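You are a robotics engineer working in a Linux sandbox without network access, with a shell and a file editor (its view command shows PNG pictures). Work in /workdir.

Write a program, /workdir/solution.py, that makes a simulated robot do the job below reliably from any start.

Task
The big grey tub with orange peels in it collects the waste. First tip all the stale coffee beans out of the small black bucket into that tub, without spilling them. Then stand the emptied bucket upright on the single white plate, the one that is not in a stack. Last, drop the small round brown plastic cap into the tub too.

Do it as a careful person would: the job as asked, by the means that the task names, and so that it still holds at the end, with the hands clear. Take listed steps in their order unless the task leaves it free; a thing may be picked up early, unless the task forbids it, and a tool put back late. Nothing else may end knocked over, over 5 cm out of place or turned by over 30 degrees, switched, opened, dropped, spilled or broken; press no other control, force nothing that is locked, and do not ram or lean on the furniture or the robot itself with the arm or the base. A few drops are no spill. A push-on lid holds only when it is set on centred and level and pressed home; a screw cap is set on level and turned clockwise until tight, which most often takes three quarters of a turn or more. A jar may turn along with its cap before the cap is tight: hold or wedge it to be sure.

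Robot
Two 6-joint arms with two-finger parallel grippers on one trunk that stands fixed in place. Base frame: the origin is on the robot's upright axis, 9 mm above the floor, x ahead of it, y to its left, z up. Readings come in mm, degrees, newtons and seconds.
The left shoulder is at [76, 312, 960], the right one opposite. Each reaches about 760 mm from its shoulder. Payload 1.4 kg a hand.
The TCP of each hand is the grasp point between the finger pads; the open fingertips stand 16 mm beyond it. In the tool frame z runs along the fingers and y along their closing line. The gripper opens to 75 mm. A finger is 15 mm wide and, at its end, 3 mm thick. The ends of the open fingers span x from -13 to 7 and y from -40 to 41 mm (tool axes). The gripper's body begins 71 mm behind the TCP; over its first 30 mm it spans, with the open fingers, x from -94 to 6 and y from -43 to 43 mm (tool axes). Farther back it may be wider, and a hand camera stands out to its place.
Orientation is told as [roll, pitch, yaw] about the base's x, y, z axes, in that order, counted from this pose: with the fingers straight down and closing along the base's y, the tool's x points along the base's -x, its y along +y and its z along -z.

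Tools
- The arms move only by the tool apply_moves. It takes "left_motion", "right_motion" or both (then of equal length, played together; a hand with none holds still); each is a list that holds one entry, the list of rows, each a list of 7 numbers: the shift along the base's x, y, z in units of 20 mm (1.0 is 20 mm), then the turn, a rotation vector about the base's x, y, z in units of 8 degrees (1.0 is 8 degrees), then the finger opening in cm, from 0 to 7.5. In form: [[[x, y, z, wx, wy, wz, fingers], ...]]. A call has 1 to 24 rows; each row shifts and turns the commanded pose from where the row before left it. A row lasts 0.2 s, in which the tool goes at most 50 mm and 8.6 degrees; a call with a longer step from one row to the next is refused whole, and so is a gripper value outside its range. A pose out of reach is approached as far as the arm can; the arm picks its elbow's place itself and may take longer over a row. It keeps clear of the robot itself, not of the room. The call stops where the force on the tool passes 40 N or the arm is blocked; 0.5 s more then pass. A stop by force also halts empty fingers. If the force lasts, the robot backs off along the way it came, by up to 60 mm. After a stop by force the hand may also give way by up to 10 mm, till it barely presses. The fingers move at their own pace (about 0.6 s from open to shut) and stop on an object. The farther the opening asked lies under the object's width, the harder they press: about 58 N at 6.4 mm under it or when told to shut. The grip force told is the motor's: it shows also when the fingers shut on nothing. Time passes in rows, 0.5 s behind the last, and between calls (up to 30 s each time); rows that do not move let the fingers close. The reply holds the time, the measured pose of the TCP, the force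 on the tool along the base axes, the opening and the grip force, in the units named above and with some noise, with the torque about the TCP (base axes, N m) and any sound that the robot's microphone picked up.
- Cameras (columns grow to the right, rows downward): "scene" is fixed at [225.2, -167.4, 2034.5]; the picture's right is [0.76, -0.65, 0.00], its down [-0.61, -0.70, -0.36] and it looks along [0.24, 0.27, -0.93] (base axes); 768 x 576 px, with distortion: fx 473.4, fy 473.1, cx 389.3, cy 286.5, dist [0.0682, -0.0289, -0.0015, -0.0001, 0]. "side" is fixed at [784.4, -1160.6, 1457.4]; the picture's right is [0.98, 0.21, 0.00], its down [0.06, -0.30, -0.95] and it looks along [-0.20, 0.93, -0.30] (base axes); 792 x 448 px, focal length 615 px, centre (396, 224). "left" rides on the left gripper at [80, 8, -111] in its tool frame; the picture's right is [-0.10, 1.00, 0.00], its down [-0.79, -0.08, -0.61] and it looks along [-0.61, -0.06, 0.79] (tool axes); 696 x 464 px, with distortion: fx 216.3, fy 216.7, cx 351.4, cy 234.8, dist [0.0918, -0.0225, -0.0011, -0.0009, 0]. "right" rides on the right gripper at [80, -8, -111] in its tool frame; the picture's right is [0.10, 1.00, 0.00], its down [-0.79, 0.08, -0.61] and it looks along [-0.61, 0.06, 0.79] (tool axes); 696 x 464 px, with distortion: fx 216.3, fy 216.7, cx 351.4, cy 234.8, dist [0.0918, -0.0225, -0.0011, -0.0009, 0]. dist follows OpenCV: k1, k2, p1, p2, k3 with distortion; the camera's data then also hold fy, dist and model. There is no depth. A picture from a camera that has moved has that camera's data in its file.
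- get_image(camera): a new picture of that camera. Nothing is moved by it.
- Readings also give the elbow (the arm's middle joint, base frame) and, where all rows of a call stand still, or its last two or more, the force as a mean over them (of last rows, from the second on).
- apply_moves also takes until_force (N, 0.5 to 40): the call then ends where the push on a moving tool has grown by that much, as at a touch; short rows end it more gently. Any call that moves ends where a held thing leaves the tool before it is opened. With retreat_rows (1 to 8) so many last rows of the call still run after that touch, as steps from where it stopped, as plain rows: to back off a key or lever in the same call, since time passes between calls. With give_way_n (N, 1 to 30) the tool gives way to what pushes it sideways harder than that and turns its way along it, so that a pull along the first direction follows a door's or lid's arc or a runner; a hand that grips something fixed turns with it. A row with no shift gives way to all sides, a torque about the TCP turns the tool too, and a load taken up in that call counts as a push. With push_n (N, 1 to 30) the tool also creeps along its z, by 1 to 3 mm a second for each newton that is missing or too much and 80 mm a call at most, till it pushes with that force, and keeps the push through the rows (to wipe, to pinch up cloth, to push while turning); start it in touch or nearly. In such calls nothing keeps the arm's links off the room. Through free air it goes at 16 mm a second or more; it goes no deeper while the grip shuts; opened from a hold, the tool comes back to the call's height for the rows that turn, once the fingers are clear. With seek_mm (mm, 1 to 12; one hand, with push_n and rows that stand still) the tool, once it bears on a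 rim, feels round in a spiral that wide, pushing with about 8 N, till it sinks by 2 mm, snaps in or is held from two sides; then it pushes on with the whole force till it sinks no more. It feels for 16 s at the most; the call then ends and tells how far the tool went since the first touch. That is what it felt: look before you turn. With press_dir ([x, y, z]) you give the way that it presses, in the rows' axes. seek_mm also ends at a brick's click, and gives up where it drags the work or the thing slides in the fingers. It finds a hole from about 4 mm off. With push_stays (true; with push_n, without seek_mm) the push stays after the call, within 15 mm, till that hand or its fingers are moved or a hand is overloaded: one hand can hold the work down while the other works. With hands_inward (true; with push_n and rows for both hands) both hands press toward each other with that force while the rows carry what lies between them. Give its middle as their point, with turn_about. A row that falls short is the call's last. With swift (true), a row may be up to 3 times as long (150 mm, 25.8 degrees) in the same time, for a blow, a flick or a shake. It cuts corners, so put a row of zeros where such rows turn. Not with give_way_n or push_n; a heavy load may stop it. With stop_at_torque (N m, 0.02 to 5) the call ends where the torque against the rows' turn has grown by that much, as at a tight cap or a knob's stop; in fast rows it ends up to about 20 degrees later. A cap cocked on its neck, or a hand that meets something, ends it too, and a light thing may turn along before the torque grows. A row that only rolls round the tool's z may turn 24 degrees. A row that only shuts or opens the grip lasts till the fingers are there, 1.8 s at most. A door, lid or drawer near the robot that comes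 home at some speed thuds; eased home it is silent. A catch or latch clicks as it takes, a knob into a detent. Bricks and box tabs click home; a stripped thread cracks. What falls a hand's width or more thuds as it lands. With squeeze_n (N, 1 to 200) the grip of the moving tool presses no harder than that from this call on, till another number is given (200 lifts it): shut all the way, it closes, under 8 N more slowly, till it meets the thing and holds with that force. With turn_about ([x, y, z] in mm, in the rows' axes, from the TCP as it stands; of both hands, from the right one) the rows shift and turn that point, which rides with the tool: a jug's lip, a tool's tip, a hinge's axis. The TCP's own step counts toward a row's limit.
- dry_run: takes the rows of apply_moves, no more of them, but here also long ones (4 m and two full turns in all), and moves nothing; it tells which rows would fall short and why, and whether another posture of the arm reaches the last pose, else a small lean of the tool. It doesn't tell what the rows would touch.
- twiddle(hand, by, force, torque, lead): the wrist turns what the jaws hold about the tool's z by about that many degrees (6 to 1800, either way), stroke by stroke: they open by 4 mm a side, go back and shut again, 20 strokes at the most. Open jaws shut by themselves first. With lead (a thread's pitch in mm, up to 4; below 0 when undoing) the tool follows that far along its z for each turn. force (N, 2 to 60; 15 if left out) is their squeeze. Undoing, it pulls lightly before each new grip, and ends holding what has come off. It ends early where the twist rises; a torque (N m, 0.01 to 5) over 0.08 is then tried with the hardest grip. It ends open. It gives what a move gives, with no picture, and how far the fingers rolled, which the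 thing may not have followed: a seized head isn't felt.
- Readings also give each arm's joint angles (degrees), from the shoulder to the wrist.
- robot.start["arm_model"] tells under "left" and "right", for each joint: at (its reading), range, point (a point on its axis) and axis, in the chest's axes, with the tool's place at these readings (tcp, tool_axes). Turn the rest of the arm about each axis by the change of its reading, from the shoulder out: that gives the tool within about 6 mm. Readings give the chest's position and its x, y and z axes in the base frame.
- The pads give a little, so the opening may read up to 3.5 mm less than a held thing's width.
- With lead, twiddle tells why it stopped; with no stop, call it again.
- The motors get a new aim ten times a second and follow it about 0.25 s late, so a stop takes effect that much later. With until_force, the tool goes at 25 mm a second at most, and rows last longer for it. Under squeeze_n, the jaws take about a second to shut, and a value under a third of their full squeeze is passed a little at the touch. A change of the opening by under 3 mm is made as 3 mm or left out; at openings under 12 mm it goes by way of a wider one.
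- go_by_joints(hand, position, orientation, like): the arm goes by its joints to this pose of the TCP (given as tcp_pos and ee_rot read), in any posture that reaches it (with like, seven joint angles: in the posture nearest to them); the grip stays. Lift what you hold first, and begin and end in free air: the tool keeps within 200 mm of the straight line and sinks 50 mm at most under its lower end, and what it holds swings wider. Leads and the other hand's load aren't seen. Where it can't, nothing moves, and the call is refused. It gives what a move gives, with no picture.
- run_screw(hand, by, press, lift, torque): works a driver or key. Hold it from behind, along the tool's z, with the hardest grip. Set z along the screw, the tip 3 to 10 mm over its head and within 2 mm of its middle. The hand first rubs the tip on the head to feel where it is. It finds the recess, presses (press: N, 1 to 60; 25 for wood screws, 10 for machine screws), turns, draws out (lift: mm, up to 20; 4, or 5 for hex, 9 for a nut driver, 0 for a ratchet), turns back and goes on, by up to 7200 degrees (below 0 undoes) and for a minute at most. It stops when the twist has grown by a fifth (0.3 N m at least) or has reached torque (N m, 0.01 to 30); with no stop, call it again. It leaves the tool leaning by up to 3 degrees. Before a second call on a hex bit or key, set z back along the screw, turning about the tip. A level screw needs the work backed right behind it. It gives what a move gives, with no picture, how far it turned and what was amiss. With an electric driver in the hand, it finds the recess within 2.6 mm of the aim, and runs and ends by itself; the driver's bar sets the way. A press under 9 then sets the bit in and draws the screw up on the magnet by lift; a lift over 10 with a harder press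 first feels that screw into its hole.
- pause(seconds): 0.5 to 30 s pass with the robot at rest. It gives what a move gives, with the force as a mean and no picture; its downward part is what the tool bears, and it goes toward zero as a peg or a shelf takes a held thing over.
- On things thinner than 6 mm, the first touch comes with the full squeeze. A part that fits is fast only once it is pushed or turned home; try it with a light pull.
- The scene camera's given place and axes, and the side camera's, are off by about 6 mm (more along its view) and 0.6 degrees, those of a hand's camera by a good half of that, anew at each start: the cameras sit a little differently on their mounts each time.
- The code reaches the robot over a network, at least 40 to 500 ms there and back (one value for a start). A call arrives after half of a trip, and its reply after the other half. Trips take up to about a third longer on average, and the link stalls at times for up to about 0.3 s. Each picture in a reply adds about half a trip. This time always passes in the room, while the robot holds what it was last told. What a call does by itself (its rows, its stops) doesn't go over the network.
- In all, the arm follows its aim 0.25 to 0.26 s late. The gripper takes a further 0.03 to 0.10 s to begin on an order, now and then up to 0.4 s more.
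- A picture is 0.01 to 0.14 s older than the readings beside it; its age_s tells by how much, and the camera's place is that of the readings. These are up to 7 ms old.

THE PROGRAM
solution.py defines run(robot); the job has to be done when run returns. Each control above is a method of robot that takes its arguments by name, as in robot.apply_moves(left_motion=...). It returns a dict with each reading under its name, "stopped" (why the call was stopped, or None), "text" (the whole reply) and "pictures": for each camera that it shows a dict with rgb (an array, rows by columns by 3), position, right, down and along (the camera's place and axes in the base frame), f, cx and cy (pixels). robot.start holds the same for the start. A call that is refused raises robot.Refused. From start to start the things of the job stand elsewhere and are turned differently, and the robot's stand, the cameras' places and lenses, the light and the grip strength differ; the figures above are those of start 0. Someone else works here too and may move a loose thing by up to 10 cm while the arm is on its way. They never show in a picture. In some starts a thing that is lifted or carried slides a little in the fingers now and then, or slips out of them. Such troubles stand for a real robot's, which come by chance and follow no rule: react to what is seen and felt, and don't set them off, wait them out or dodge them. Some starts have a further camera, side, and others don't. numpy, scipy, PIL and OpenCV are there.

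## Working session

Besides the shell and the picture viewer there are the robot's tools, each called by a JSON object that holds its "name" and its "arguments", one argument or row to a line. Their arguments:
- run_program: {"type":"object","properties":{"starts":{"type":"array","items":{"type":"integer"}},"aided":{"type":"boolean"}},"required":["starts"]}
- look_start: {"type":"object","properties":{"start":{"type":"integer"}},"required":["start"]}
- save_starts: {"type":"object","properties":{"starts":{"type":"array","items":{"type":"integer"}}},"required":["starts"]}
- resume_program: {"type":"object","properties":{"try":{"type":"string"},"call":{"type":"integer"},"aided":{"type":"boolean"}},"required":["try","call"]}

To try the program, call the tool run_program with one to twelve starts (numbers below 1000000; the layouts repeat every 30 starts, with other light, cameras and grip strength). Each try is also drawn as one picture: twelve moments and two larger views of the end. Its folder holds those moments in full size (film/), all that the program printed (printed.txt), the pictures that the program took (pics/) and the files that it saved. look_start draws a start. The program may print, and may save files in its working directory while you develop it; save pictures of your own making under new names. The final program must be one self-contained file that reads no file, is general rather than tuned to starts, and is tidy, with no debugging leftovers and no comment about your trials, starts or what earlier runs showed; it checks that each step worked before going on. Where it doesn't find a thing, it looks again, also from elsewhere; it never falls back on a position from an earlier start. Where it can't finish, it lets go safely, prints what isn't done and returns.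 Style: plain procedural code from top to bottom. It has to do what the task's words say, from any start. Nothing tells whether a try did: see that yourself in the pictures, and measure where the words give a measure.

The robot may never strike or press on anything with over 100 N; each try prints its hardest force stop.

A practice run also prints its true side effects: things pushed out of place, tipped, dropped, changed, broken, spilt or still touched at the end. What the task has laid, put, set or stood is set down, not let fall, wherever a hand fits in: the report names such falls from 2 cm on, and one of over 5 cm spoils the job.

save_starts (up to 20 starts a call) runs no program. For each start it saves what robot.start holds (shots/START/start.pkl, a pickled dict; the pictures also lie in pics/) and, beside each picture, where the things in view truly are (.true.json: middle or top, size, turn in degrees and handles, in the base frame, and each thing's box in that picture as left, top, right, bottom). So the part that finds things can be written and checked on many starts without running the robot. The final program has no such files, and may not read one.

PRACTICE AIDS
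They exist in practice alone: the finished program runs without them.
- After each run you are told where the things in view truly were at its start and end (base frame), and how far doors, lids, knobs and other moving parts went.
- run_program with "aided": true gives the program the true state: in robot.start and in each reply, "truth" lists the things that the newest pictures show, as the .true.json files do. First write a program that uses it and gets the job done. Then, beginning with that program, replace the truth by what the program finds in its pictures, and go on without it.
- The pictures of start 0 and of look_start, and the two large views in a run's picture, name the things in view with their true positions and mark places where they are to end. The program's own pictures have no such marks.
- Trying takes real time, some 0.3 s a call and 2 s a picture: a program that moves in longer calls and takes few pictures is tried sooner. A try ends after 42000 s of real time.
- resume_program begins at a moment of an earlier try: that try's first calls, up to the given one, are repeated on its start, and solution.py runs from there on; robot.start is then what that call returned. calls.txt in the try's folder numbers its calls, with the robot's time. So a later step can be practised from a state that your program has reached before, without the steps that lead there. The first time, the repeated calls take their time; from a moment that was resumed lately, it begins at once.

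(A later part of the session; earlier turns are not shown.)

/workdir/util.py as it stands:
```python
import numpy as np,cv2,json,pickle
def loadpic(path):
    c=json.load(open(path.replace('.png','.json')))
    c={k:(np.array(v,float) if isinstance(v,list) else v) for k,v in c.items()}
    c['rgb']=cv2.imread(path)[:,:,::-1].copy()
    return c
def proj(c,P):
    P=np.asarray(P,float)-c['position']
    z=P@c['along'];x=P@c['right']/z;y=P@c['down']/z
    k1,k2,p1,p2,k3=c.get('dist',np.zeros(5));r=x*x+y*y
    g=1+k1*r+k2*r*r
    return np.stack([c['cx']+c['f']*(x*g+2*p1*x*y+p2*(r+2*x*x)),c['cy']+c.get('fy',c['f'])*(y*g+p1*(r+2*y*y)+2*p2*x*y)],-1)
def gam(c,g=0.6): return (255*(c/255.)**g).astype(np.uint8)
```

View /workdir/v/c.jpg

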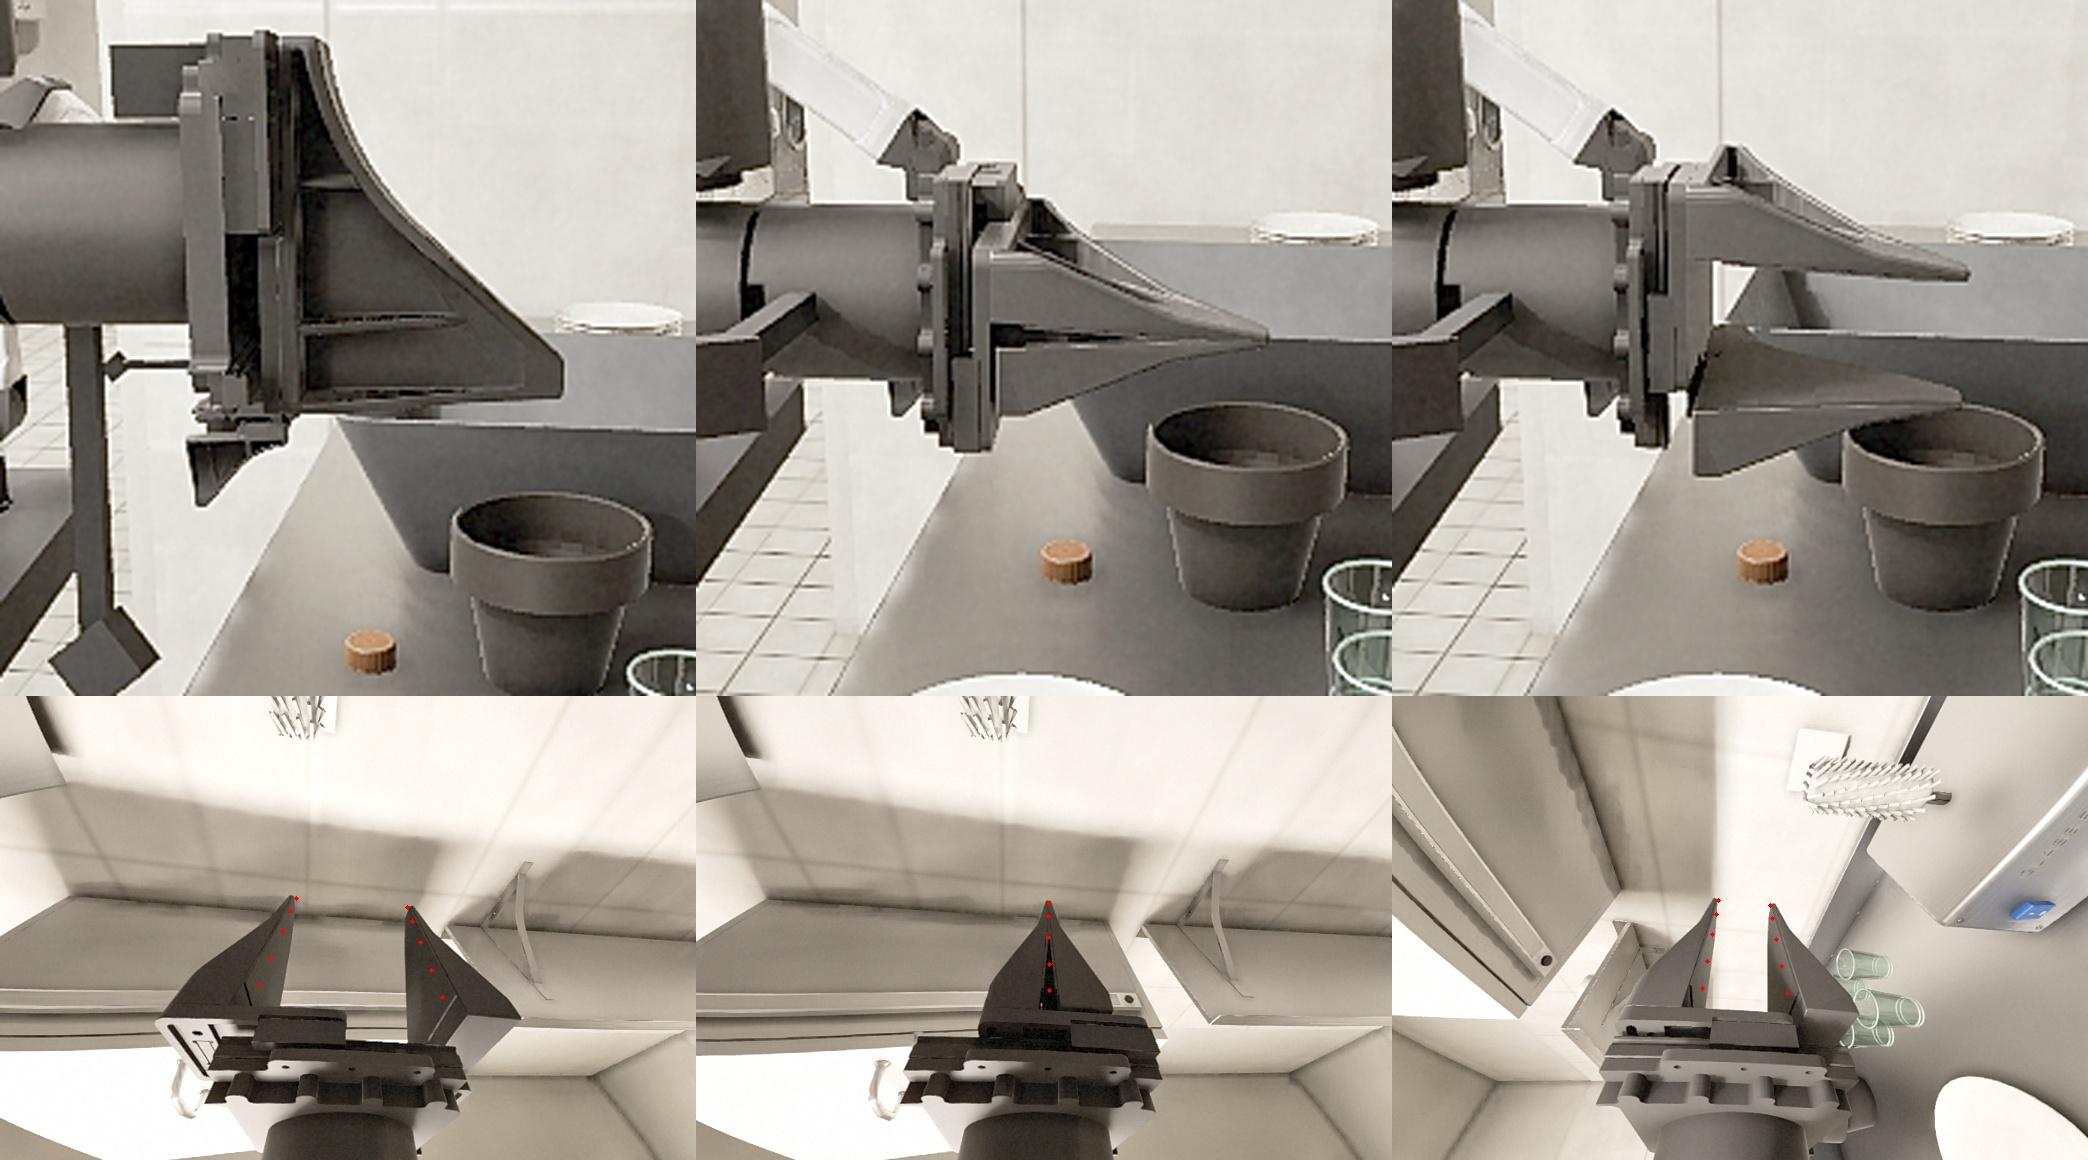

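```bash
cd /workdir; cat > lib0.py <<'E'
import numpy as np, pickle, cv2
from scipy.spatial.transform import Rotation as Rot
np.set_printoptions(precision=1,suppress=True,linewidth=200)
UP=np.array([0,0,1.])
R0=np.diag([-1.,1,-1])
BASE={'left':np.array([60,300,960.]),'right':np.array([60,-300,960.])}
def rot(ax,d): return Rot.from_euler(ax,d,degrees=True).as_matrix()
def pose(r,h): return np.array(r[h+'_tcp_pos']), rot('xyz',r[h+'_ee_rot'])@R0
def leaning(head,lean): return rot('z',head)@rot('y',-lean)@R0
def wrist(az,p,yaw,roll): return leaning(az,90+p)@rot('x',-yaw)@rot('z',roll)
def ik(h,p,R):
    w=p-R@[44,0,166.3]-BASE[h]
    az=np.degrees(np.arctan2(w[1],w[0]))
    z=rot('z',-az)@R[:,2]
    yaw=np.degrees(np.arcsin(z[1])); pit=np.degrees(np.arctan2(z[2],z[0]))
    x=wrist(az,pit,yaw,0).T@R[:,0]
    roll=np.degrees(np.arctan2(x[1],x[0]))
    a=np.hypot(w[0],w[1])-20-74*np.cos(np.radians(pit)); b=w[2]-74*np.sin(np.radians(pit))
    d=np.hypot(a,b); el=np.degrees(np.arctan2(b,a))
    q2=90-el-np.degrees(np.arccos(np.clip((264**2+d*d-252.3**2)/(2*264*d),-1,1)))
    fore=13.77-el+np.degrees(np.arccos(np.clip((252.3**2+d*d-264**2)/(2*252.3*d),-1,1)))
    return np.array([az,q2,fore+90-q2,-pit-fore,yaw,roll]),d,b+960
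class Arm:
    def __init__(s,robot,h):
        s.robot=robot;s.h=h;s.r=robot.start;s.cmd=list(pose(s.r,h));s.g=s.r[h+'_gripper_width']/10;s.bias=np.zeros(3)
        if s.r[h+'_grip_force']>10: s.g=0
    def path(s,poses,v=25,wv=6,still=0,**kw):
        rows=[]
        for p,R in poses:
            p=np.array(p,float)+s.bias
            dp=p-s.cmd[0]; w=Rot.from_matrix(R@s.cmd[1].T).as_rotvec(degrees=True)
            n=int(max(1,np.ceil(np.linalg.norm(dp)/v),np.ceil(np.linalg.norm(w)/wv)))
            rows+=[[*(dp/n/20),*(w/n/8),s.g]]*n
            s.cmd=[p,R]
        rows+=[[0,0,0,0,0,0,s.g]]*still
        for i in range(0,len(rows),24):
            s.r=r=s.robot.apply_moves(**{s.h+'_motion':[[list(map(float,x)) for x in rows[i:i+24]]]},**kw)
            if r['stopped']: print('STOP',r['stopped'])
            for k in r:
                if 'sound' in k or 'short' in k: print(k,r[k])
        q,Q=pose(r,s.h);h=s.h
        s.err=q-poses[-1][0]
        print(r['time'],h,'at',q,'err',s.err,Rot.from_matrix(Q@R.T).as_rotvec(degrees=True),r[h+'_wrist_force'],r[h+'_joint angles'],r[h+'_gripper_width'],r[h+'_grip_force'])
        return r
    def go(s,p,R,fix=0,**kw):
        s.path([(p,R)],**kw)
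        for i in range(fix):
            if np.linalg.norm(s.err)<3: break
            s.bias=s.bias-s.err; s.path([(p,R)])
    def grip(s,g,**kw):
        s.g=g; s.path([(s.cmd[0]-s.bias,s.cmd[1])],**kw)
def thing(r,n):
    return ([t for t in r['truth'] if t['name']==n]+[None])[0]
E
cat > exp1.py <<'E'
def run(robot):
    h='left'; A=Arm(robot,h)
    B=thing(robot.start,'table bin');T=thing(robot.start,'bussing tub')
    def look(*cams):
        for c in cams: r=robot.get_image(camera=c)
        t=thing(r,'table bin'); p,R=pose(A.r,h)
        if t: print('   bin',t['centre'],t['tilt'],t['yaw'],'in tool',R.T@(t['centre']-p))
    rim=np.array([*B['centre'][:2],B['foot_top_z'][1]])
    v=rim-BASE[h]; head=np.degrees(np.arctan2(v[1],v[0]))-15
    for L in range(55,75,2):
        R=leaning(head,L); F=rot('z',head)
        g=rim+F@[9,-68,-16]
        if ik(h,g+60*UP-F@[30,0,0],R)[1]<510 and ik(h,g+15*UP,R)[1]<510: break
    print('lean',L,ik(h,g,R))
    p0=A.cmd[0].copy();p0[2]=max(p0[2],1030)
    A.go(p0,A.cmd[1])
    A.g=5
    A.go([400,250,1200],leaning(-10,L))
    look(h)
    A.go(g+F@[-110,0,160],R,fix=1); look(h)
    A.go(g+F@[-60,0,100],R,fix=1); look(h,'scene')
    A.go(g+F@[-30,0,55],R,fix=2); look(h)
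    A.go(g,R,v=10,fix=2); look(h,'side')
    A.grip(0); look(h)
    A.go(g+F@[-20,0,50],R,v=10); look(h,'side')
    A.go(g+F@[-110,0,230],R,v=20); look(h)
    c=R.T@(rim-g); d=R.T@-UP
    lip=np.array([T['centre'][0]+50,T['centre'][1],T['foot_top_z'][1]+70])
    def pour(pit,yaw,roll,dz):
        az=0
        for i in range(12):
            Q=wrist(az,pit,yaw,roll); D=Q@d; o=-UP+D*D[2]; n=np.linalg.norm(o); o=o/max(n,0.5)
            p=lip+dz*UP-Q@c-68*o
            az=ik(h,p,Q)[0][0]
        print('tilt',np.degrees(np.arccos(-D[2])).round(),ik(h,p,Q))
        return p,Q
    A.go(*pour(L-90,0,0,100)); look(h)
    A.path([pour(L-85,10,-30,50),pour(-20,20,-60,10)]); look(h,'side')
    A.path([pour(-10,30,-90,0)],wv=3); look(h,'side')
    A.path([pour(0,35,-105,0)],wv=2); look(h,'scene','side')
    A.path([pour(12,45,-107,0)],wv=2); look(h,'scene','side')
    A.path([pour(25,50,-107,0)],wv=2); look(h,'scene','side')
    A.path([pour(35,55,-107,10)],wv=2); look(h,'scene','side')
    A.path([pour(0,35,-105,0),pour(-20,20,-60,10),pour(L-85,10,-30,50),pour(L-90,0,0,100)]); look(h,'scene')
    A.go(g+F@[-110,0,230],R); look(h,'scene')
    A.go(g+F@[-15,0,30],R,fix=1); look(h)
    A.go(g+F@[-15,0,-5],R,v=5); look(h)
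    A.grip(4)
    A.go(g+F@[-60,0,100],R); look(h,'scene')
E
cat lib0.py exp1.py > solution.py
cat > sheet.py <<'E'
import sys,glob,cv2,numpy as np,os
from util import gam
# usage: sheet.py run pattern cols scale [from to]
run,pat,cols,sc=sys.argv[1],sys.argv[2],int(sys.argv[3]),float(sys.argv[4])
f=sorted(glob.glob(f'runs/{run}*/pics/*{pat}.png'))
if len(sys.argv)>5: f=[f[i] for i in eval(sys.argv[5]) if i<len(f)]
ims=[]
for x in f:
    im=cv2.resize(gam(cv2.imread(x),0.65),None,fx=sc,fy=sc,interpolation=cv2.INTER_AREA)
    if pat in('left','right'): im=im[::-1,::-1].copy()
    cv2.putText(im,os.path.basename(x)[:3],(5,22),0,.8,(0,0,255),2);ims.append(im)
while len(ims)%cols: ims.append(ims[0]*0)
cv2.imwrite(f'v/{pat}.jpg',np.vstack([np.hstack(ims[i:i+cols]) for i in range(0,len(ims),cols)]))
E
```

```text
(no output)
```

{"name": "run_program", "arguments": {
  "starts": [6],
  "aided": true
}}

```text
start 6: the program ran to its end; ended at 75 s after 64 calls; force stops 0; side effects: table bin tipped; spilled 8 ml or g; something was spilt; picture: runs/004_start6/film.png
truly, at the start (base frame, mm): table bin middle [626.0, 18.0, 938.0], turned 23.0 degrees; bussing tub middle [638.0, 321.0, 959.0], turned -179.0 degrees; breakfast plate middle [515.0, -233.0, 891.0], turned 132.0 degrees; lid middle [464.0, 27.0, 888.0], turned 91.0 degrees; squeezed orange peel middle [543.0, 329.0, 898.0], turned -99.0 degrees; clean bench third drawer middle [578.0, -46.0, 746.0], slid to 0.0 (shut 0.0, open 350.0); water-spotted glass middle [733.0, -307.0, 923.0], turned 91.0 degrees; clean bench fourth drawer middle [588.0, -596.0, 746.0], slid to 0.0 (shut 0.0, open 350.0); juice glass middle [731.0, -217.0, 923.0], turned 91.0 degrees; clean bench second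 drawer middle [568.0, 504.0, 746.0], slid to 0.0 (shut 0.0, open 350.0)
truly, at the end (base frame, mm): table bin middle [608.0, -31.0, 937.0], turned 49.0 degrees; bussing tub middle [638.0, 321.0, 959.0], turned -179.0 degrees; breakfast plate middle [518.0, -230.0, 891.0], turned 134.0 degrees; lid middle [464.0, 27.0, 888.0], turned 91.0 degrees; juice glass middle [731.0, -217.0, 923.0], turned 91.0 degrees; clean bench third drawer middle [578.0, -46.0, 746.0], slid to 0.0 (shut 0.0, open 350.0); squeezed orange peel middle [639.0, 301.0, 898.0], turned -139.0 degrees; squeezed orange peel middle [543.0, 329.0, 898.0], turned -99.0 degrees; water-spotted glass middle [831.0, -215.0, 923.0], turned 91.0 degrees; water-spotted glass middle [733.0, -307.0, 923.0], turned 91.0 degrees; squeezed orange peel middle [733.0, 332.0, 898.0], turned -179.0 degrees; clean bench fourth drawer middle [588.0, -596.0, 746.0], slid to 0.0 (shut 0.0, open 350.0); water-spotted glass middle [833.0, -305.0, 923.0], turned 91.0 degrees
truly, parts that move: clean bench third drawer slides from 0 (shut) to 350 (open) mm: 0 at the start, 0 to 0 on the way, 0 at the end; clean bench fourth drawer slides from 0 (shut) to 350 (open) mm: 0 at the start, 0 to 0 on the way, 0 at the end; clean bench second drawer slides from 0 (shut) to 350 (open) mm: 0 at the start, 0 to 0 on the way, 0 at the end; glass polisher switch turns from -11 (shut) to 11 (open) degrees: -11 at the start, -11 to -11 on the way, -11 at the end
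, -107. ]), np.float64(382.1326030065954), np.float64(1121.8309978025156))
48.6 left at [ 544.6  135.1 1204.5] err [ -76.  -216.   -19.1] [38.3 23.3  1.4] [1.1, -1.9, -0.1] [32.8, 21.2, 0.0, 109.1, -86.1, 146.7, 38.8] 14.2 51.5
   bin [604.0, 131.0, 1146.0] 106 56.0 in tool [48.1 64.9 21. ]
tilt 139.0 (array([  -6.6,   27.4,  100.6,  -72.9,   55. , -107. ]), np.float64(375.1956000748057), np.float64(1091.131237742234))
51.2 left at [ 544.5  134.8 1204.7] err [ -56.  -215.5  -13.9] [40.9 33.3  1.1] [-0.7, 0.5, -1.8] [32.8, 21.2, 0.0, 109.1, -86.1, 146.8, 39.3] 14.2 50.8
   bin [604.0, 131.0, 1146.0] 106 55.0 in tool [47.3 65.7 21. ]
tilt 102.0 (array([  -1.6,   26.3,   69.5,   -5.8,   35. , -105. ]), np.float64(456.547468186878), np.float64(1231.8051981044587))
tilt 49.0 (array([ -5.5,  52.5,  13.8,  43.8,  20. , -60. ]), np.float64(584.2171881370755), np.float64(1315.939601940268))
tilt 21.0 (array([ -7.7,  51.1,  13.8,  55.1,  10. , -30. ]), np.float64(605.7535769381302), np.float64(1340.4533493019828))
tilt 0.0 (array([-4.3, 47.4, 13.8, 63.9, -0. ,  0. ]), np.float64(600.7987073538757), np.float64(1366.873107603872))
56.9 left at [ 645.8   99.6 1203.2] err [ -46.1 -152.9   10.2] [-38.1 -19.4  30.1] [5.6, -3.2, 1.0] [23.9, 44.5, 0.0, 21.0, 43.3, 120.6, 52.3] 14.2 50.5
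   bin [641.0, 113.0, 1121.0] 52 83.0 in tool [49.5 64.1 20. ]
61.2 left at [ 456.6 -117.6 1226.9] err [ -48.7 -151.6   15.9] [-43.1   7.9  30.6] [-2.9, 3.5, -6.3] [48.7, 25.4, 0.0, 48.4, 32.9, 108.9, 49.0] 13.9 50.6
   bin [466.0, -108.0, 1146.0] 59 43.0 in tool [46.9 62.3 25.4]
65.1 left at [ 522.7 -178.8 1038.8] err [ -53.8 -149.8   27.8] [-43.9   7.8  30. ] [-1.2, 1.7, 0.0] [47.5, 40.0, 0.0, 70.5, -4.8, 107.4, 48.8] 13.9 50.9
67.4 left at [ 580.9  -39.4 1025.6] err [  4.4 -10.4  14.6] [-47.5   7.   28.3] [7.0, -6.0, 1.4] [30.0, 30.5, 0.0, 92.7, -21.5, 89.4, 45.5] 13.9 50.8
   bin [594.0, -40.0, 944.0] 65 36.0 in tool [49.8 59.8 27.7]
70.3 left at [ 581.6  -38.3 1021.2] err [ 5.1 -9.3 45.2] [-49.7   4.3  26.9] [-1.5, -0.3, 4.6] [29.9, 31.1, 0.0, 96.2, -29.3, 89.3, 45.2] 13.9 51.1
   bin [599.0, -41.0, 942.0] 67 33.0 in tool [49.  58.7 27.1]
72.1 left at [ 580.7  -35.7 1000.7] err [ 4.2 -6.7 24.7] [-47.4   5.9  28.3] [0.2, 0.1, 2.5] [29.9, 32.1, 0.0, 96.7, -27.8, 89.7, 44.8] 39.9 0.2
74.0 left at [ 548.1   -2.7 1077.5] err [ 5.4 -3.5 -3.5] [-45.1   7.5  30.1] [2.0, -0.7, -2.1] [28.5, 17.7, 0.0, 96.4, -10.0, 89.1, 44.4] 39.9 0.1
   bin [608.0, -31.0, 937.0] 75 49.0 in tool [82.3 87.8 98.2]
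```

```bash
cd /workdir; head -50 runs/004_start6/printed.txt | cut -c1-220; python3 sheet.py 004 left 3 0.9 "range(9)"
```

```text
lean 55 (array([-30.8,  44.6,  57.5,  23.4,  -8.7,   6.2]), np.float64(479.1153707052015), np.float64(1155.3678311803933))
1.0 left at [ 237.5  465.1 1030.8] err [-0.1  0.2  0. ] [-0.   0.   0.1] [-0.8, 0.0, 0.7] [-36.5, 2.3, 0.0, 90.8, 87.5, 90.3, -36.5] 74.9 0.0
4.5 left at [ 400.   251.6 1195.1] err [ 0.   1.6 -4.9] [ 0.  1. -0.] [3.9, -0.9, 3.6] [7.1, -10.1, 0.0, 76.7, 59.4, 87.6, -1.6] 50.2 0.0
   bin [626.0, 18.0, 938.0] 0 23.0 in tool [  53.7 -189.8  364.5]
7.9 left at [ 504.3   37.4 1144.2] err [-1.   3.4  3.2] [-0.3 -0.3  0.6] [-9.0, 5.2, -7.4] [27.8, 22.5, 0.0, 54.5, 48.3, 79.2, -7.6] 50.2 0.0
9.1 left at [ 504.1   33.5 1141.1] err [-1.2 -0.5  0.1] [-0.1 -0.   0.2] [-2.0, 1.4, -1.9] [28.1, 23.0, 0.0, 54.3, 48.3, 79.2, -7.5] 50.2 0.0
   bin [626.0, 18.0, 938.0] 0 23.0 in tool [108.3  69.  199.7]
11.4 left at [ 541.9    0.3 1080.9] err [-0.8 -0.5 -0.1] [ 0.2  0.1 -0.3] [2.8, -0.3, 1.3] [29.5, 31.2, 0.0, 56.5, 38.1, 80.0, -7.2] 50.2 0.1
   bin [626.0, 18.0, 938.0] 0 23.0 in tool [ 87.5  68.9 124.1]
13.9 left at [ 565.2  -19.6 1041.2] err [-0.  -0.6  5.2] [-0.1 -0.5 -0.3] [-0.5, 1.6, 1.1] [30.2, 36.9, 0.0, 57.0, 31.2, 80.6, -6.8] 50.2 0.0
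15.1 left at [ 565.9  -19.1 1033.7] err [ 0.7 -0.1 -2.3] [-0.  -0.3 -0.3] [-0.1, -0.4, 0.7] [30.1, 36.9, 0.0, 58.5, 29.9, 80.6, -6.8] 50.2 0.1
   bin [626.0, 18.0, 938.0] 0 23.0 in tool [67.3 67.4 71.3]
17.9 left at [586.9 -37.6 975.8] err [-0.8  1.3 -5.2] [ 0.2  0.1 -0.4] [-1.4, 1.1, -0.1] [30.7, 44.4, 0.0, 58.9, 22.4, 81.1, -6.5] 50.2 0.2
19.0 left at [589.6 -41.  982.9] err [ 1.9 -2.1  1.9] [-0.1 -0.6 -0.3] [-8.3, 5.2, -2.6] [30.9, 44.9, 0.0, 57.0, 23.1, 81.2, -6.4] 50.2 0.1
20.1 left at [588.6 -39.8 977.6] err [ 0.9 -0.9 -3.4] [ 0.1 -0.2 -0.3] [2.5, -1.8, 1.7] [30.9, 44.9, 0.0, 57.8, 22.6, 81.2, -6.4] 50.2 0.1
   bin [626.0, 18.0, 938.0] 0 23.0 in tool [38.7 67.9 14.1]
22.6 left at [590.4 -40.2 978.4] err [ 2.7 -1.3 -2.6] [-0.1 -0.8 -0.1] [5.3, -4.1, 3.5] [30.9, 44.8, 0.0, 58.2, 21.8, 81.5, -6.4] 18.2 51.3
   bin [623.0, 14.0, 939.0] 1 25.0 in tool [39.5 61.9 12.9]
25.2 left at [569.3 -24.7 995.2] err [ -3.4   1.  -35.8] [ 2.1  2.9 -0.1] [1.0, -1.0, -3.7] [30.6, 41.4, 0.0, 57.2, 30.5, 81.3, -6.6] 14.5 51.3
   bin [595.0, 27.0, 944.0] 9 27.0 in tool [49.1 56.1 19.9]
29.0 left at [ 515.1   20.  1153.5] err [  9.8 -14.  -57.5] [1.  2.6 0.3] [-3.6, 1.5, -3.5] [29.0, 40.8, 0.0, 18.8, 68.7, 79.7, -6.8] 14.9 50.9
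   bin [538.0, 70.0, 1102.0] 10 27.0 in tool [49.7 53.6 18.4]
tilt 0.0 (array([-4.3, 47.4, 13.8, 63.9, -0. ,  0. ]), np.float64(600.7987073538757), np.float64(1366.873107603872))
30.8 left at [ 537.    48.2 1147.9] err [-154.9 -204.3  -45.1] [  0.2   3.1 -32.7] [0.7, -1.2, -1.3] [25.4, 44.3, 0.0, 13.4, 70.8, 80.3, -6.5] 14.9 51.0
   bin [558.0, 101.0, 1095.0] 10 32.0 in tool [50.3 55.7 20.1]
tilt 21.0 (array([ -7.7,  51.1,  13.8,  55.1,  10. , -30. ]), np.float64(605.7535769381302), np.float64(1340.4533493019828))
tilt 49.0 (array([ -5.5,  52.5,  13.8,  43.8,  20. , -60. ]), np.float64(584.2171881370755), np.float64(1315.939601940268))
34.6 left at [ 615.    48.9 1154.9] err [-148.1 -204.3  -57.2] [ 19.4 -13.2 -21.7] [5.4, -2.4, 0.3] [29.0, 22.9, 0.0, 80.2, -9.3, 116.0, 36.6] 14.5 50.8
   bin [632.0, 74.0, 1078.0] 53 66.0 in tool [47.3 64.7 20.3]
tilt 81.0 (array([ -2.5,  51.9,  13.8,  34.4,  30. , -90. ]), np.float64(520.8037720706559), np.float64(1281.6200320561222))
39.1 left at [ 580.5  111.4 1193.4] err [-146.8 -204.7  -46.5] [ 30.5 -11.8  -5.2] [1.4, -1.9, -2.5] [31.1, 17.9, 0.0, 102.2, -53.8, 139.9, 43.7] 14.5 51.4
   bin [621.0, 117.0, 1121.0] 85 68.0 in tool [45.7 66.6 19.6]
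tilt 102.0 (array([  -1.6,   26.3,   69.5,   -5.8,   35. , -105. ]), np.float64(456.547468186878), np.float64(1231.8051981044587))
43.2 left at [ 545.   135.  1204.2] err [-137.9 -208.5  -39. ] [33.6 -5.3  4.3] [3.0, -2.9, -1.0] [32.8, 21.2, 0.0, 109.1, -86.0, 146.7, 38.7] 14.2 50.9
   bin [604.0, 131.0, 1145.0] 105 56.0 in tool [48.1 65.4 20.5]
tilt 116.0 (array([  -3.8,   22.3,   87.4,  -31.7,   45. , -107. ]), np.float64(413.4893154748494), np.float64(1178.1734237252908))
45.9 left at [ 544.4  133.9 1204.4] err [-105.2 -215.   -32.4] [36.3  9.7  0.9] [-0.5, 2.4, 0.9] [32.9, 21.2, 0.0, 109.1, -86.2, 146.8, 38.7] 14.2 50.7
   bin [604.0, 131.0, 1146.0] 106 56.0 in tool [47.2 65.3 21.8]
tilt 129.0 (array([  -5.1,   23.9,   98.3,  -57.2,   50. , -107. ]), np.float64(382.1326030065954), np.float64(1121.8309978025156))
48.6 left at [ 544.6  135.1 1204.5] err [ -76.  -216.   -19.1] [38.3 23.3  1.4] [1.1, -1.9, -0.1] [32.8, 21.2, 0.0, 109.1, -86.1, 146.7, 38.8] 14.2 51.5
   bin [604.0, 131.0, 1146.0] 106 56.0 in tool [48.1 64.9 21. ]
tilt 139.0 (array([  -6.6,   27.4,  100.6,  -72.9,   55. , -107. ]), np.float64(375.1956000748057), np.float64(1091.131237742234))
51.2 left at [ 544.5  134.8 1204.7] err [ -56.  -215.5  -13.9] [40.9 33.3  1.1] [-0.7, 0.5, -1.8] [32.8, 21.2, 0.0, 109.1, -86.1, 146.8, 39.3] 14.2 50.8
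   bin [604.0, 131.0, 1146.0] 106 55.0 in tool [47.3 65.7 21. ]
tilt 102.0 (array([  -1.6,   26.3,   69.5,   -5.8,   35. , -105. ]), np.float64(456.547468186878), np.float64(1231.8051981044587))
tilt 49.0 (array([ -5.5,  52.5,  13.8,  43.8,  20. , -60. ]), np.float64(584.2171881370755), np.float64(1315.939601940268))
tilt 21.0 (array([ -7.7,  51.1,  13.8,  55.1,  10. , -30. ]), np.float64(605.7535769381302), np.float64(1340.4533493019828))
tilt 0.0 (array([-4.3, 47.4, 13.8, 63.9, -0. ,  0. ]), np.float64(600.7987073538757), np.float64(1366.873107603872))
56.9 left at [ 645.8   99.6 1203.2] err [ -46.1 -152.9   10.2] [-38.1 -19.4  30.1] [5.6, -3.2, 1.0] [23.9, 44.5, 0.0, 21.0, 43.3, 120.6, 52.3] 14.2 50.5
   bin [641.0, 113.0, 1121.0] 52 83.0 in tool [49.5 64.1 20. ]
```

View /workdir/v/left.jpg

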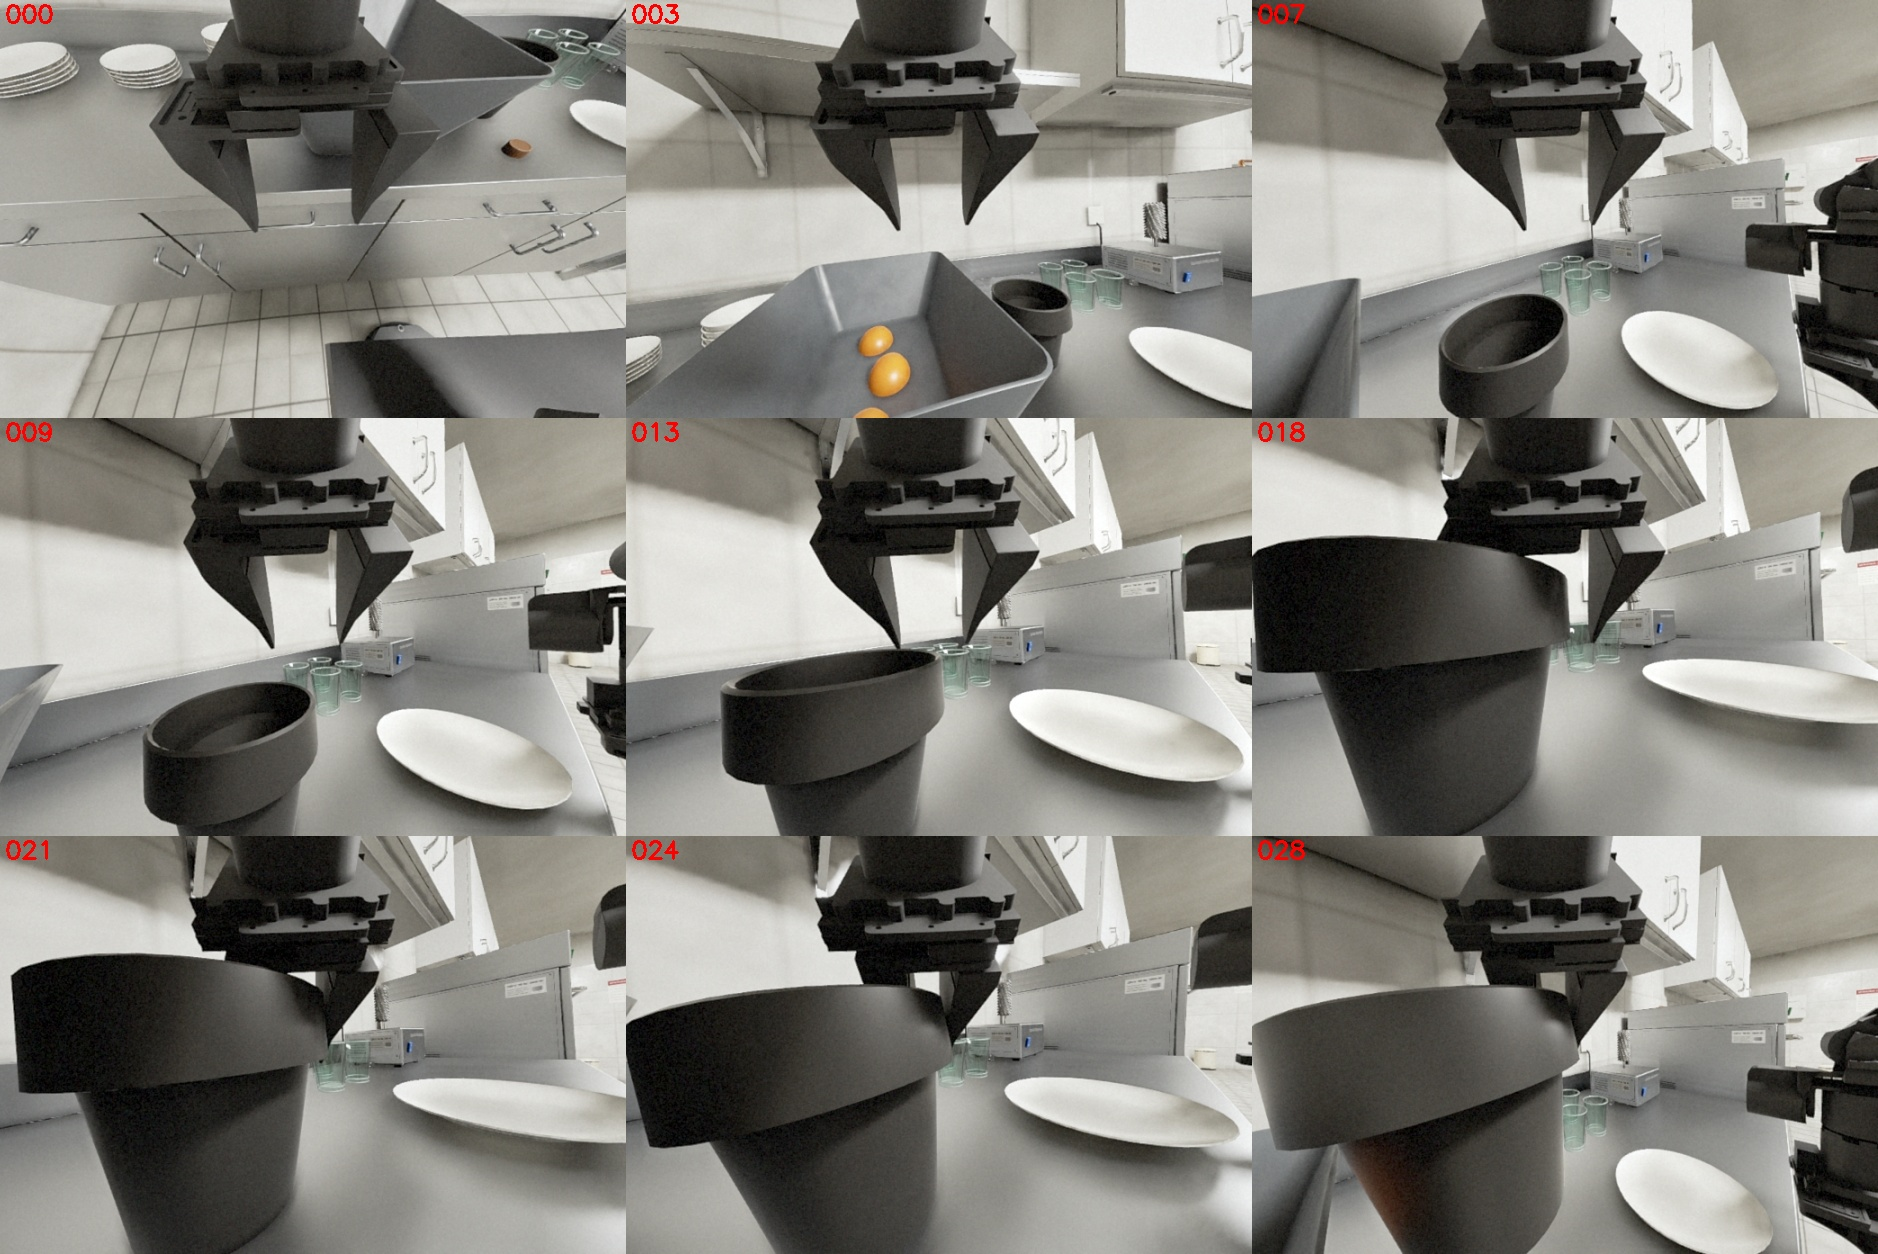

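```bash
cd /workdir; python3 - <<'E'
s=open('lib0.py').read()
s=s[:s.index('class Arm')]+'''
SEEN=set()
class Arm:
    def __init__(s,robot,h):
        s.robot=robot;s.h=h;s.r=robot.start;s.g=s.r[h+'_gripper_width']/10;s.quiet=False
        SEEN.update(robot.start)
        if s.r[h+'_grip_force']>10: s.g=0
    def pose(s): return pose(s.r,s.h)
    def path(s,poses,v=25,wv=6,still=0,**kw):
        rows=[];c=s.pose()
        for p,R in poses:
            dp=p-c[0]; w=Rot.from_matrix(R@c[1].T).as_rotvec(degrees=True)
            n=int(max(1,np.ceil(np.linalg.norm(dp)/v),np.ceil(np.linalg.norm(w)/wv)))
            rows+=[[*(dp/n/20),*(w/n/8),min(s.g,7.5)]]*n
            c=[np.array(p,float),R]
        rows+=[[0,0,0,0,0,0,s.g]]*still
        for i in range(0,len(rows),24):
            s.r=r=s.robot.apply_moves(**{s.h+'_motion':[[list(map(float,x)) for x in rows[i:i+24]]]},**kw)
            if r['stopped']: print('STOP',r['stopped'])
            for k in r:
                if k not in SEEN and 'allow' not in k: print('  !!',k,r[k])
        q,Q=pose(r,s.h);h=s.h
        s.err=q-c[0]
        if not s.quiet: print(r['time'],h,'at',q,'err',s.err,Rot.from_matrix(Q@c[1].T).as_rotvec(degrees=True),r[h+'_wrist_force'],r[h+'_ft_torque'],np.round(r[h+'_joint angles']).astype(int),r[h+'_gripper_width'])
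        return r
    def go(s,p,R,fix=0,**kw):
        s.path([(p,R)],**kw)
        for i in range(fix):
            if np.linalg.norm(s.err)<3: break
            s.path([(p,R)],**kw)
    def grip(s,g,**kw):
        s.g=g; s.path([],still=1,**kw)
def thing(r,n):
    return ([t for t in r['truth'] if t['name']==n]+[None])[0]
'''
open('lib0.py','w').write(s)
E
cat > exp2.py <<'E'
def run(robot):
    h='right'; A=Arm(robot,h); A.quiet=True
    def look(tag,*cams):
        for c in cams: r=robot.get_image(camera=c)
        t=thing(r,'table bin'); p,R=pose(A.r,h)
        if t: print('  ',tag,'bin',t['centre'],t['tilt'],t['yaw'],'in tool',R.T@(t['centre']-p),'err',A.err,'w',A.r[h+'_gripper_width'],A.r[h+'_wrist_force'],A.r[h+'_ft_torque'])
        return t
    p0,Q=A.pose();p0[2]=max(p0[2],1030)
    A.go(p0,Q)
    A.g=5
    A.go([400,-250,1120],leaning(10,40))
    B=look('first',h); home=np.array(B['centre'][:2])
    for L,tip,a in ((30,30,None),(30,22,None),(45,30,None),(45,38,None),(55,30,None),(55,22,None),(55,36,None),(65,30,None),(65,22,None),(55,30,15),(55,30,-12)):
        rim=np.array([*B['centre'][:2],B['foot_top_z'][1]])
        v=rim-BASE[h]; head=np.degrees(np.arctan2(v[1],v[0]))-15
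        R=leaning(head,L); F=rot('z',head)
        sn,cs=np.sin(np.radians(L)),np.cos(np.radians(L))
        D=tip-6*sn-16*cs; f0=-6*cs-(D+6*sn)/cs*sn; f1=5*cs+16*sn
        g=rim+F@[-(f0+f1)/2+(a or 0),-66,-D]
        print('lean',L,tip,a,'chord',round(f1-f0),ik(h,g,R)[1].round())
        A.g=5
        A.go(g+F@[-30,0,55],R,fix=2)
        A.go(g,R,v=10,fix=3); look('open',h)
        A.grip(0); look('shut',h)
        A.go(g+F@[-5,0,35],R,v=10,fix=1); look('up  ',h)
        A.go(g+F@[-5,0,35],R,v=10,still=20); look('wait',h)
        A.go(g+[*(home-rim[:2]),0],R,v=6,fix=1); look('down',h)
        A.grip(5)
        A.go(g+F@[-40,0,65],R); B=look('off ',h)
E
cat lib0.py exp2.py > solution.py
```

```text
(no output)
```

{"name": "run_program", "arguments": {
  "starts": [16],
  "aided": true
}}

```text
start 16: the program ran to its end; ended at 300 s after 204 calls; force stops 0; side effects: none; picture: runs/005_start16/film.png
truly, at the start (base frame, mm): table bin middle [543.0, -68.0, 944.0], turned 93.0 degrees; bussing tub middle [549.0, 238.0, 965.0], turned 1.0 degrees; breakfast plate middle [441.0, -285.0, 897.0], turned 93.0 degrees; lid middle [388.0, -58.0, 894.0], turned 85.0 degrees; squeezed orange peel middle [454.0, 226.0, 904.0], turned 1.0 degrees; glass polisher switch middle [580.0, -612.0, 944.0], turned to -11.0 degrees (shut -11.0, open 11.0); squeezed orange peel middle [549.0, 258.0, 904.0], turned 41.0 degrees; clean bench fourth drawer middle [452.0, -641.0, 752.0], slid to 0.0 (shut 0.0, open 350.0); clean bench second drawer middle [545.0, 455.0, 752.0], slid to 0.0 (shut 0.0, open 350.0); water-spotted glass middle [625.0, -369.0, 929.0], turned 85.0 degrees; juice glass middle [633.0, -279.0, 929.0], turned 85.0 degrees
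truly, at the end (base frame, mm): table bin middle [533.0, -77.0, 944.0], turned 79.0 degrees; bussing tub middle [549.0, 238.0, 965.0], turned 1.0 degrees; breakfast plate middle [441.0, -285.0, 897.0], turned 93.0 degrees; lid middle [388.0, -58.0, 894.0], turned 85.0 degrees; juice glass middle [633.0, -279.0, 929.0], turned 85.0 degrees; water-spotted glass middle [625.0, -369.0, 929.0], turned 85.0 degrees; water-spotted glass middle [732.0, -288.0, 929.0], turned 85.0 degrees; clean bench third drawer middle [498.0, -93.0, 752.0], slid to 0.0 (shut 0.0, open 350.0); water-spotted glass middle [725.0, -377.0, 929.0], turned 85.0 degrees; squeezed orange peel middle [454.0, 226.0, 904.0], turned 1.0 degrees; squeezed orange peel middle [549.0, 258.0, 904.0], turned 41.0 degrees; clean bench second drawer middle [545.0, 455.0, 752.0], slid to 0.0 (shut 0.0, open 350.0); squeezed orange peel middle [644.0, 229.0, 904.0], turned 81.0 degrees
truly, parts that move: glass polisher switch turns from -11 (shut) to 11 (open) degrees: -11 at the start, -11 to -11 on the way, -11 at the end; clean bench fourth drawer slides from 0 (shut) to 350 (open) mm: 0 at the start, 0 to 0 on the way, 0 at the end; clean bench second drawer slides from 0 (shut) to 350 (open) mm: 0 at the start, 0 to 0 on the way, 0 at the end; clean bench third drawer slides from 0 (shut) to 350 (open) mm: 0 at the start, 0 to 0 on the way, 0 at the end
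.4 [1.3, 0.7, -3.6] [-0.17, 0.05, 0.01]
   down bin [552.0, -73.0, 949.0] 7 77.0 in tool [50.4 58.6 18.2] err [1.9 1.  8.8] w 4.1 [-0.4, 0.4, 0.4] [-0.11, 0.05, 0.0]
  !! left_mean force [0.1, 0.01, 0.27]
  !! right_mean force [-2.03, -0.99, 0.54]
   off  bin [557.0, -73.0, 944.0] 0 79.0 in tool [79.4 76.2 89.2] err [ 2.2  4.4 -5.3] w 50.0 [0.9, 0.7, -0.2] [0.05, -0.09, -0.05]
lean 55 30 15 chord 49 418.0
   open bin [557.0, -73.0, 944.0] 0 79.0 in tool [49.7 66.   5.5] err [ 0.7 -0.   0.5] w 50.0 [1.6, 1.2, 1.2] [-0.05, 0.1, -0.08]
  !! left_mean force [0.09, 0.02, -0.08]
  !! right_mean force [-0.25, 0.32, 2.16]
   shut bin [573.0, -73.0, 946.0] 2 66.0 in tool [42.4 61.9 17. ] err [1.6 1.4 2.2] w 12.2 [-0.3, 0.1, 2.0] [0.08, -0.05, 0.01]
   up   bin [564.0, -83.0, 967.0] 5 64.0 in tool [44.1 59.1 18.4] err [-1.8 -3.7 -7.7] w 12.2 [0.1, -0.6, -4.0] [-0.04, -0.12, 0.01]
  !! left_mean force [0.04, -0.13, 0.15]
  !! right_mean force [2.55, 0.55, -2.15]
   wait bin [566.0, -80.0, 977.0] 4 65.0 in tool [43.7 59.1 18.1] err [-0.5 -1.3  1.5] w 12.2 [2.9, 0.7, -2.7] [-0.11, -0.02, -0.01]
   down bin [559.0, -72.0, 946.0] 2 65.0 in tool [43.6 59.7 17.4] err [ 1.5 -0.3  4.4] w 12.2 [-3.9, -1.4, -3.7] [-0.07, -0.16, 0.0]
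  !! left_mean force [-0.09, -0.06, -0.21]
  !! right_mean force [-0.83, -0.7, -2.7]
   off  bin [558.0, -72.0, 944.0] 0 65.0 in tool [86.1 64.2 74.2] err [3.1 2.  4. ] w 50.0 [1.5, 0.7, -2.1] [0.0, -0.08, -0.04]
lean 55 30 -12 chord 49 396.0
   open bin [558.0, -72.0, 944.0] 0 65.0 in tool [33.9 66.1 27.4] err [0.3 0.  0.5] w 50.0 [-2.2, 0.2, 0.3] [0.01, 0.01, -0.03]
  !! left_mean force [0.0, -0.01, 0.14]
  !! right_mean force [-1.01, -0.04, 2.49]
   shut bin [547.0, -75.0, 945.0] 1 80.0 in tool [43.8 62.  17.1] err [2.  2.8 2.6] w 4.4 [-0.8, 0.1, 2.6] [0.04, 0.63, 0.09]
   up   bin [539.0, -85.0, 969.0] 2 79.0 in tool [45.3 59.3 19.1] err [-0.6 -2.3 -4.4] w 4.4 [7.8, 2.9, -0.6] [-0.11, 0.1, 0.02]
  !! left_mean force [0.06, -0.05, 0.08]
  !! right_mean force [5.16, 1.83, -0.07]
   wait bin [542.0, -83.0, 977.0] 1 79.0 in tool [45.6 59.6 18.9] err [ 1.3 -1.3  3.5] w 4.4 [5.5, 2.4, 0.3] [-0.15, -0.03, -0.02]
   down bin [532.0, -77.0, 945.0] 1 79.0 in tool [44.6 58.5 18.4] err [0.7 0.2 4.7] w 4.4 [0.3, -0.4, -0.5] [0.06, 0.18, 0.06]
  !! left_mean force [-0.02, -0.06, -0.17]
  !! right_mean force [3.76, 1.05, 0.32]
   off  bin [533.0, -77.0, 944.0] 0 79.0 in tool [78.8 63.3 75.6] err [ 0.1  1.4 -0.7] w 50.0 [-3.2, -1.0, -3.8] [0.06, -0.12, -0.03]
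```

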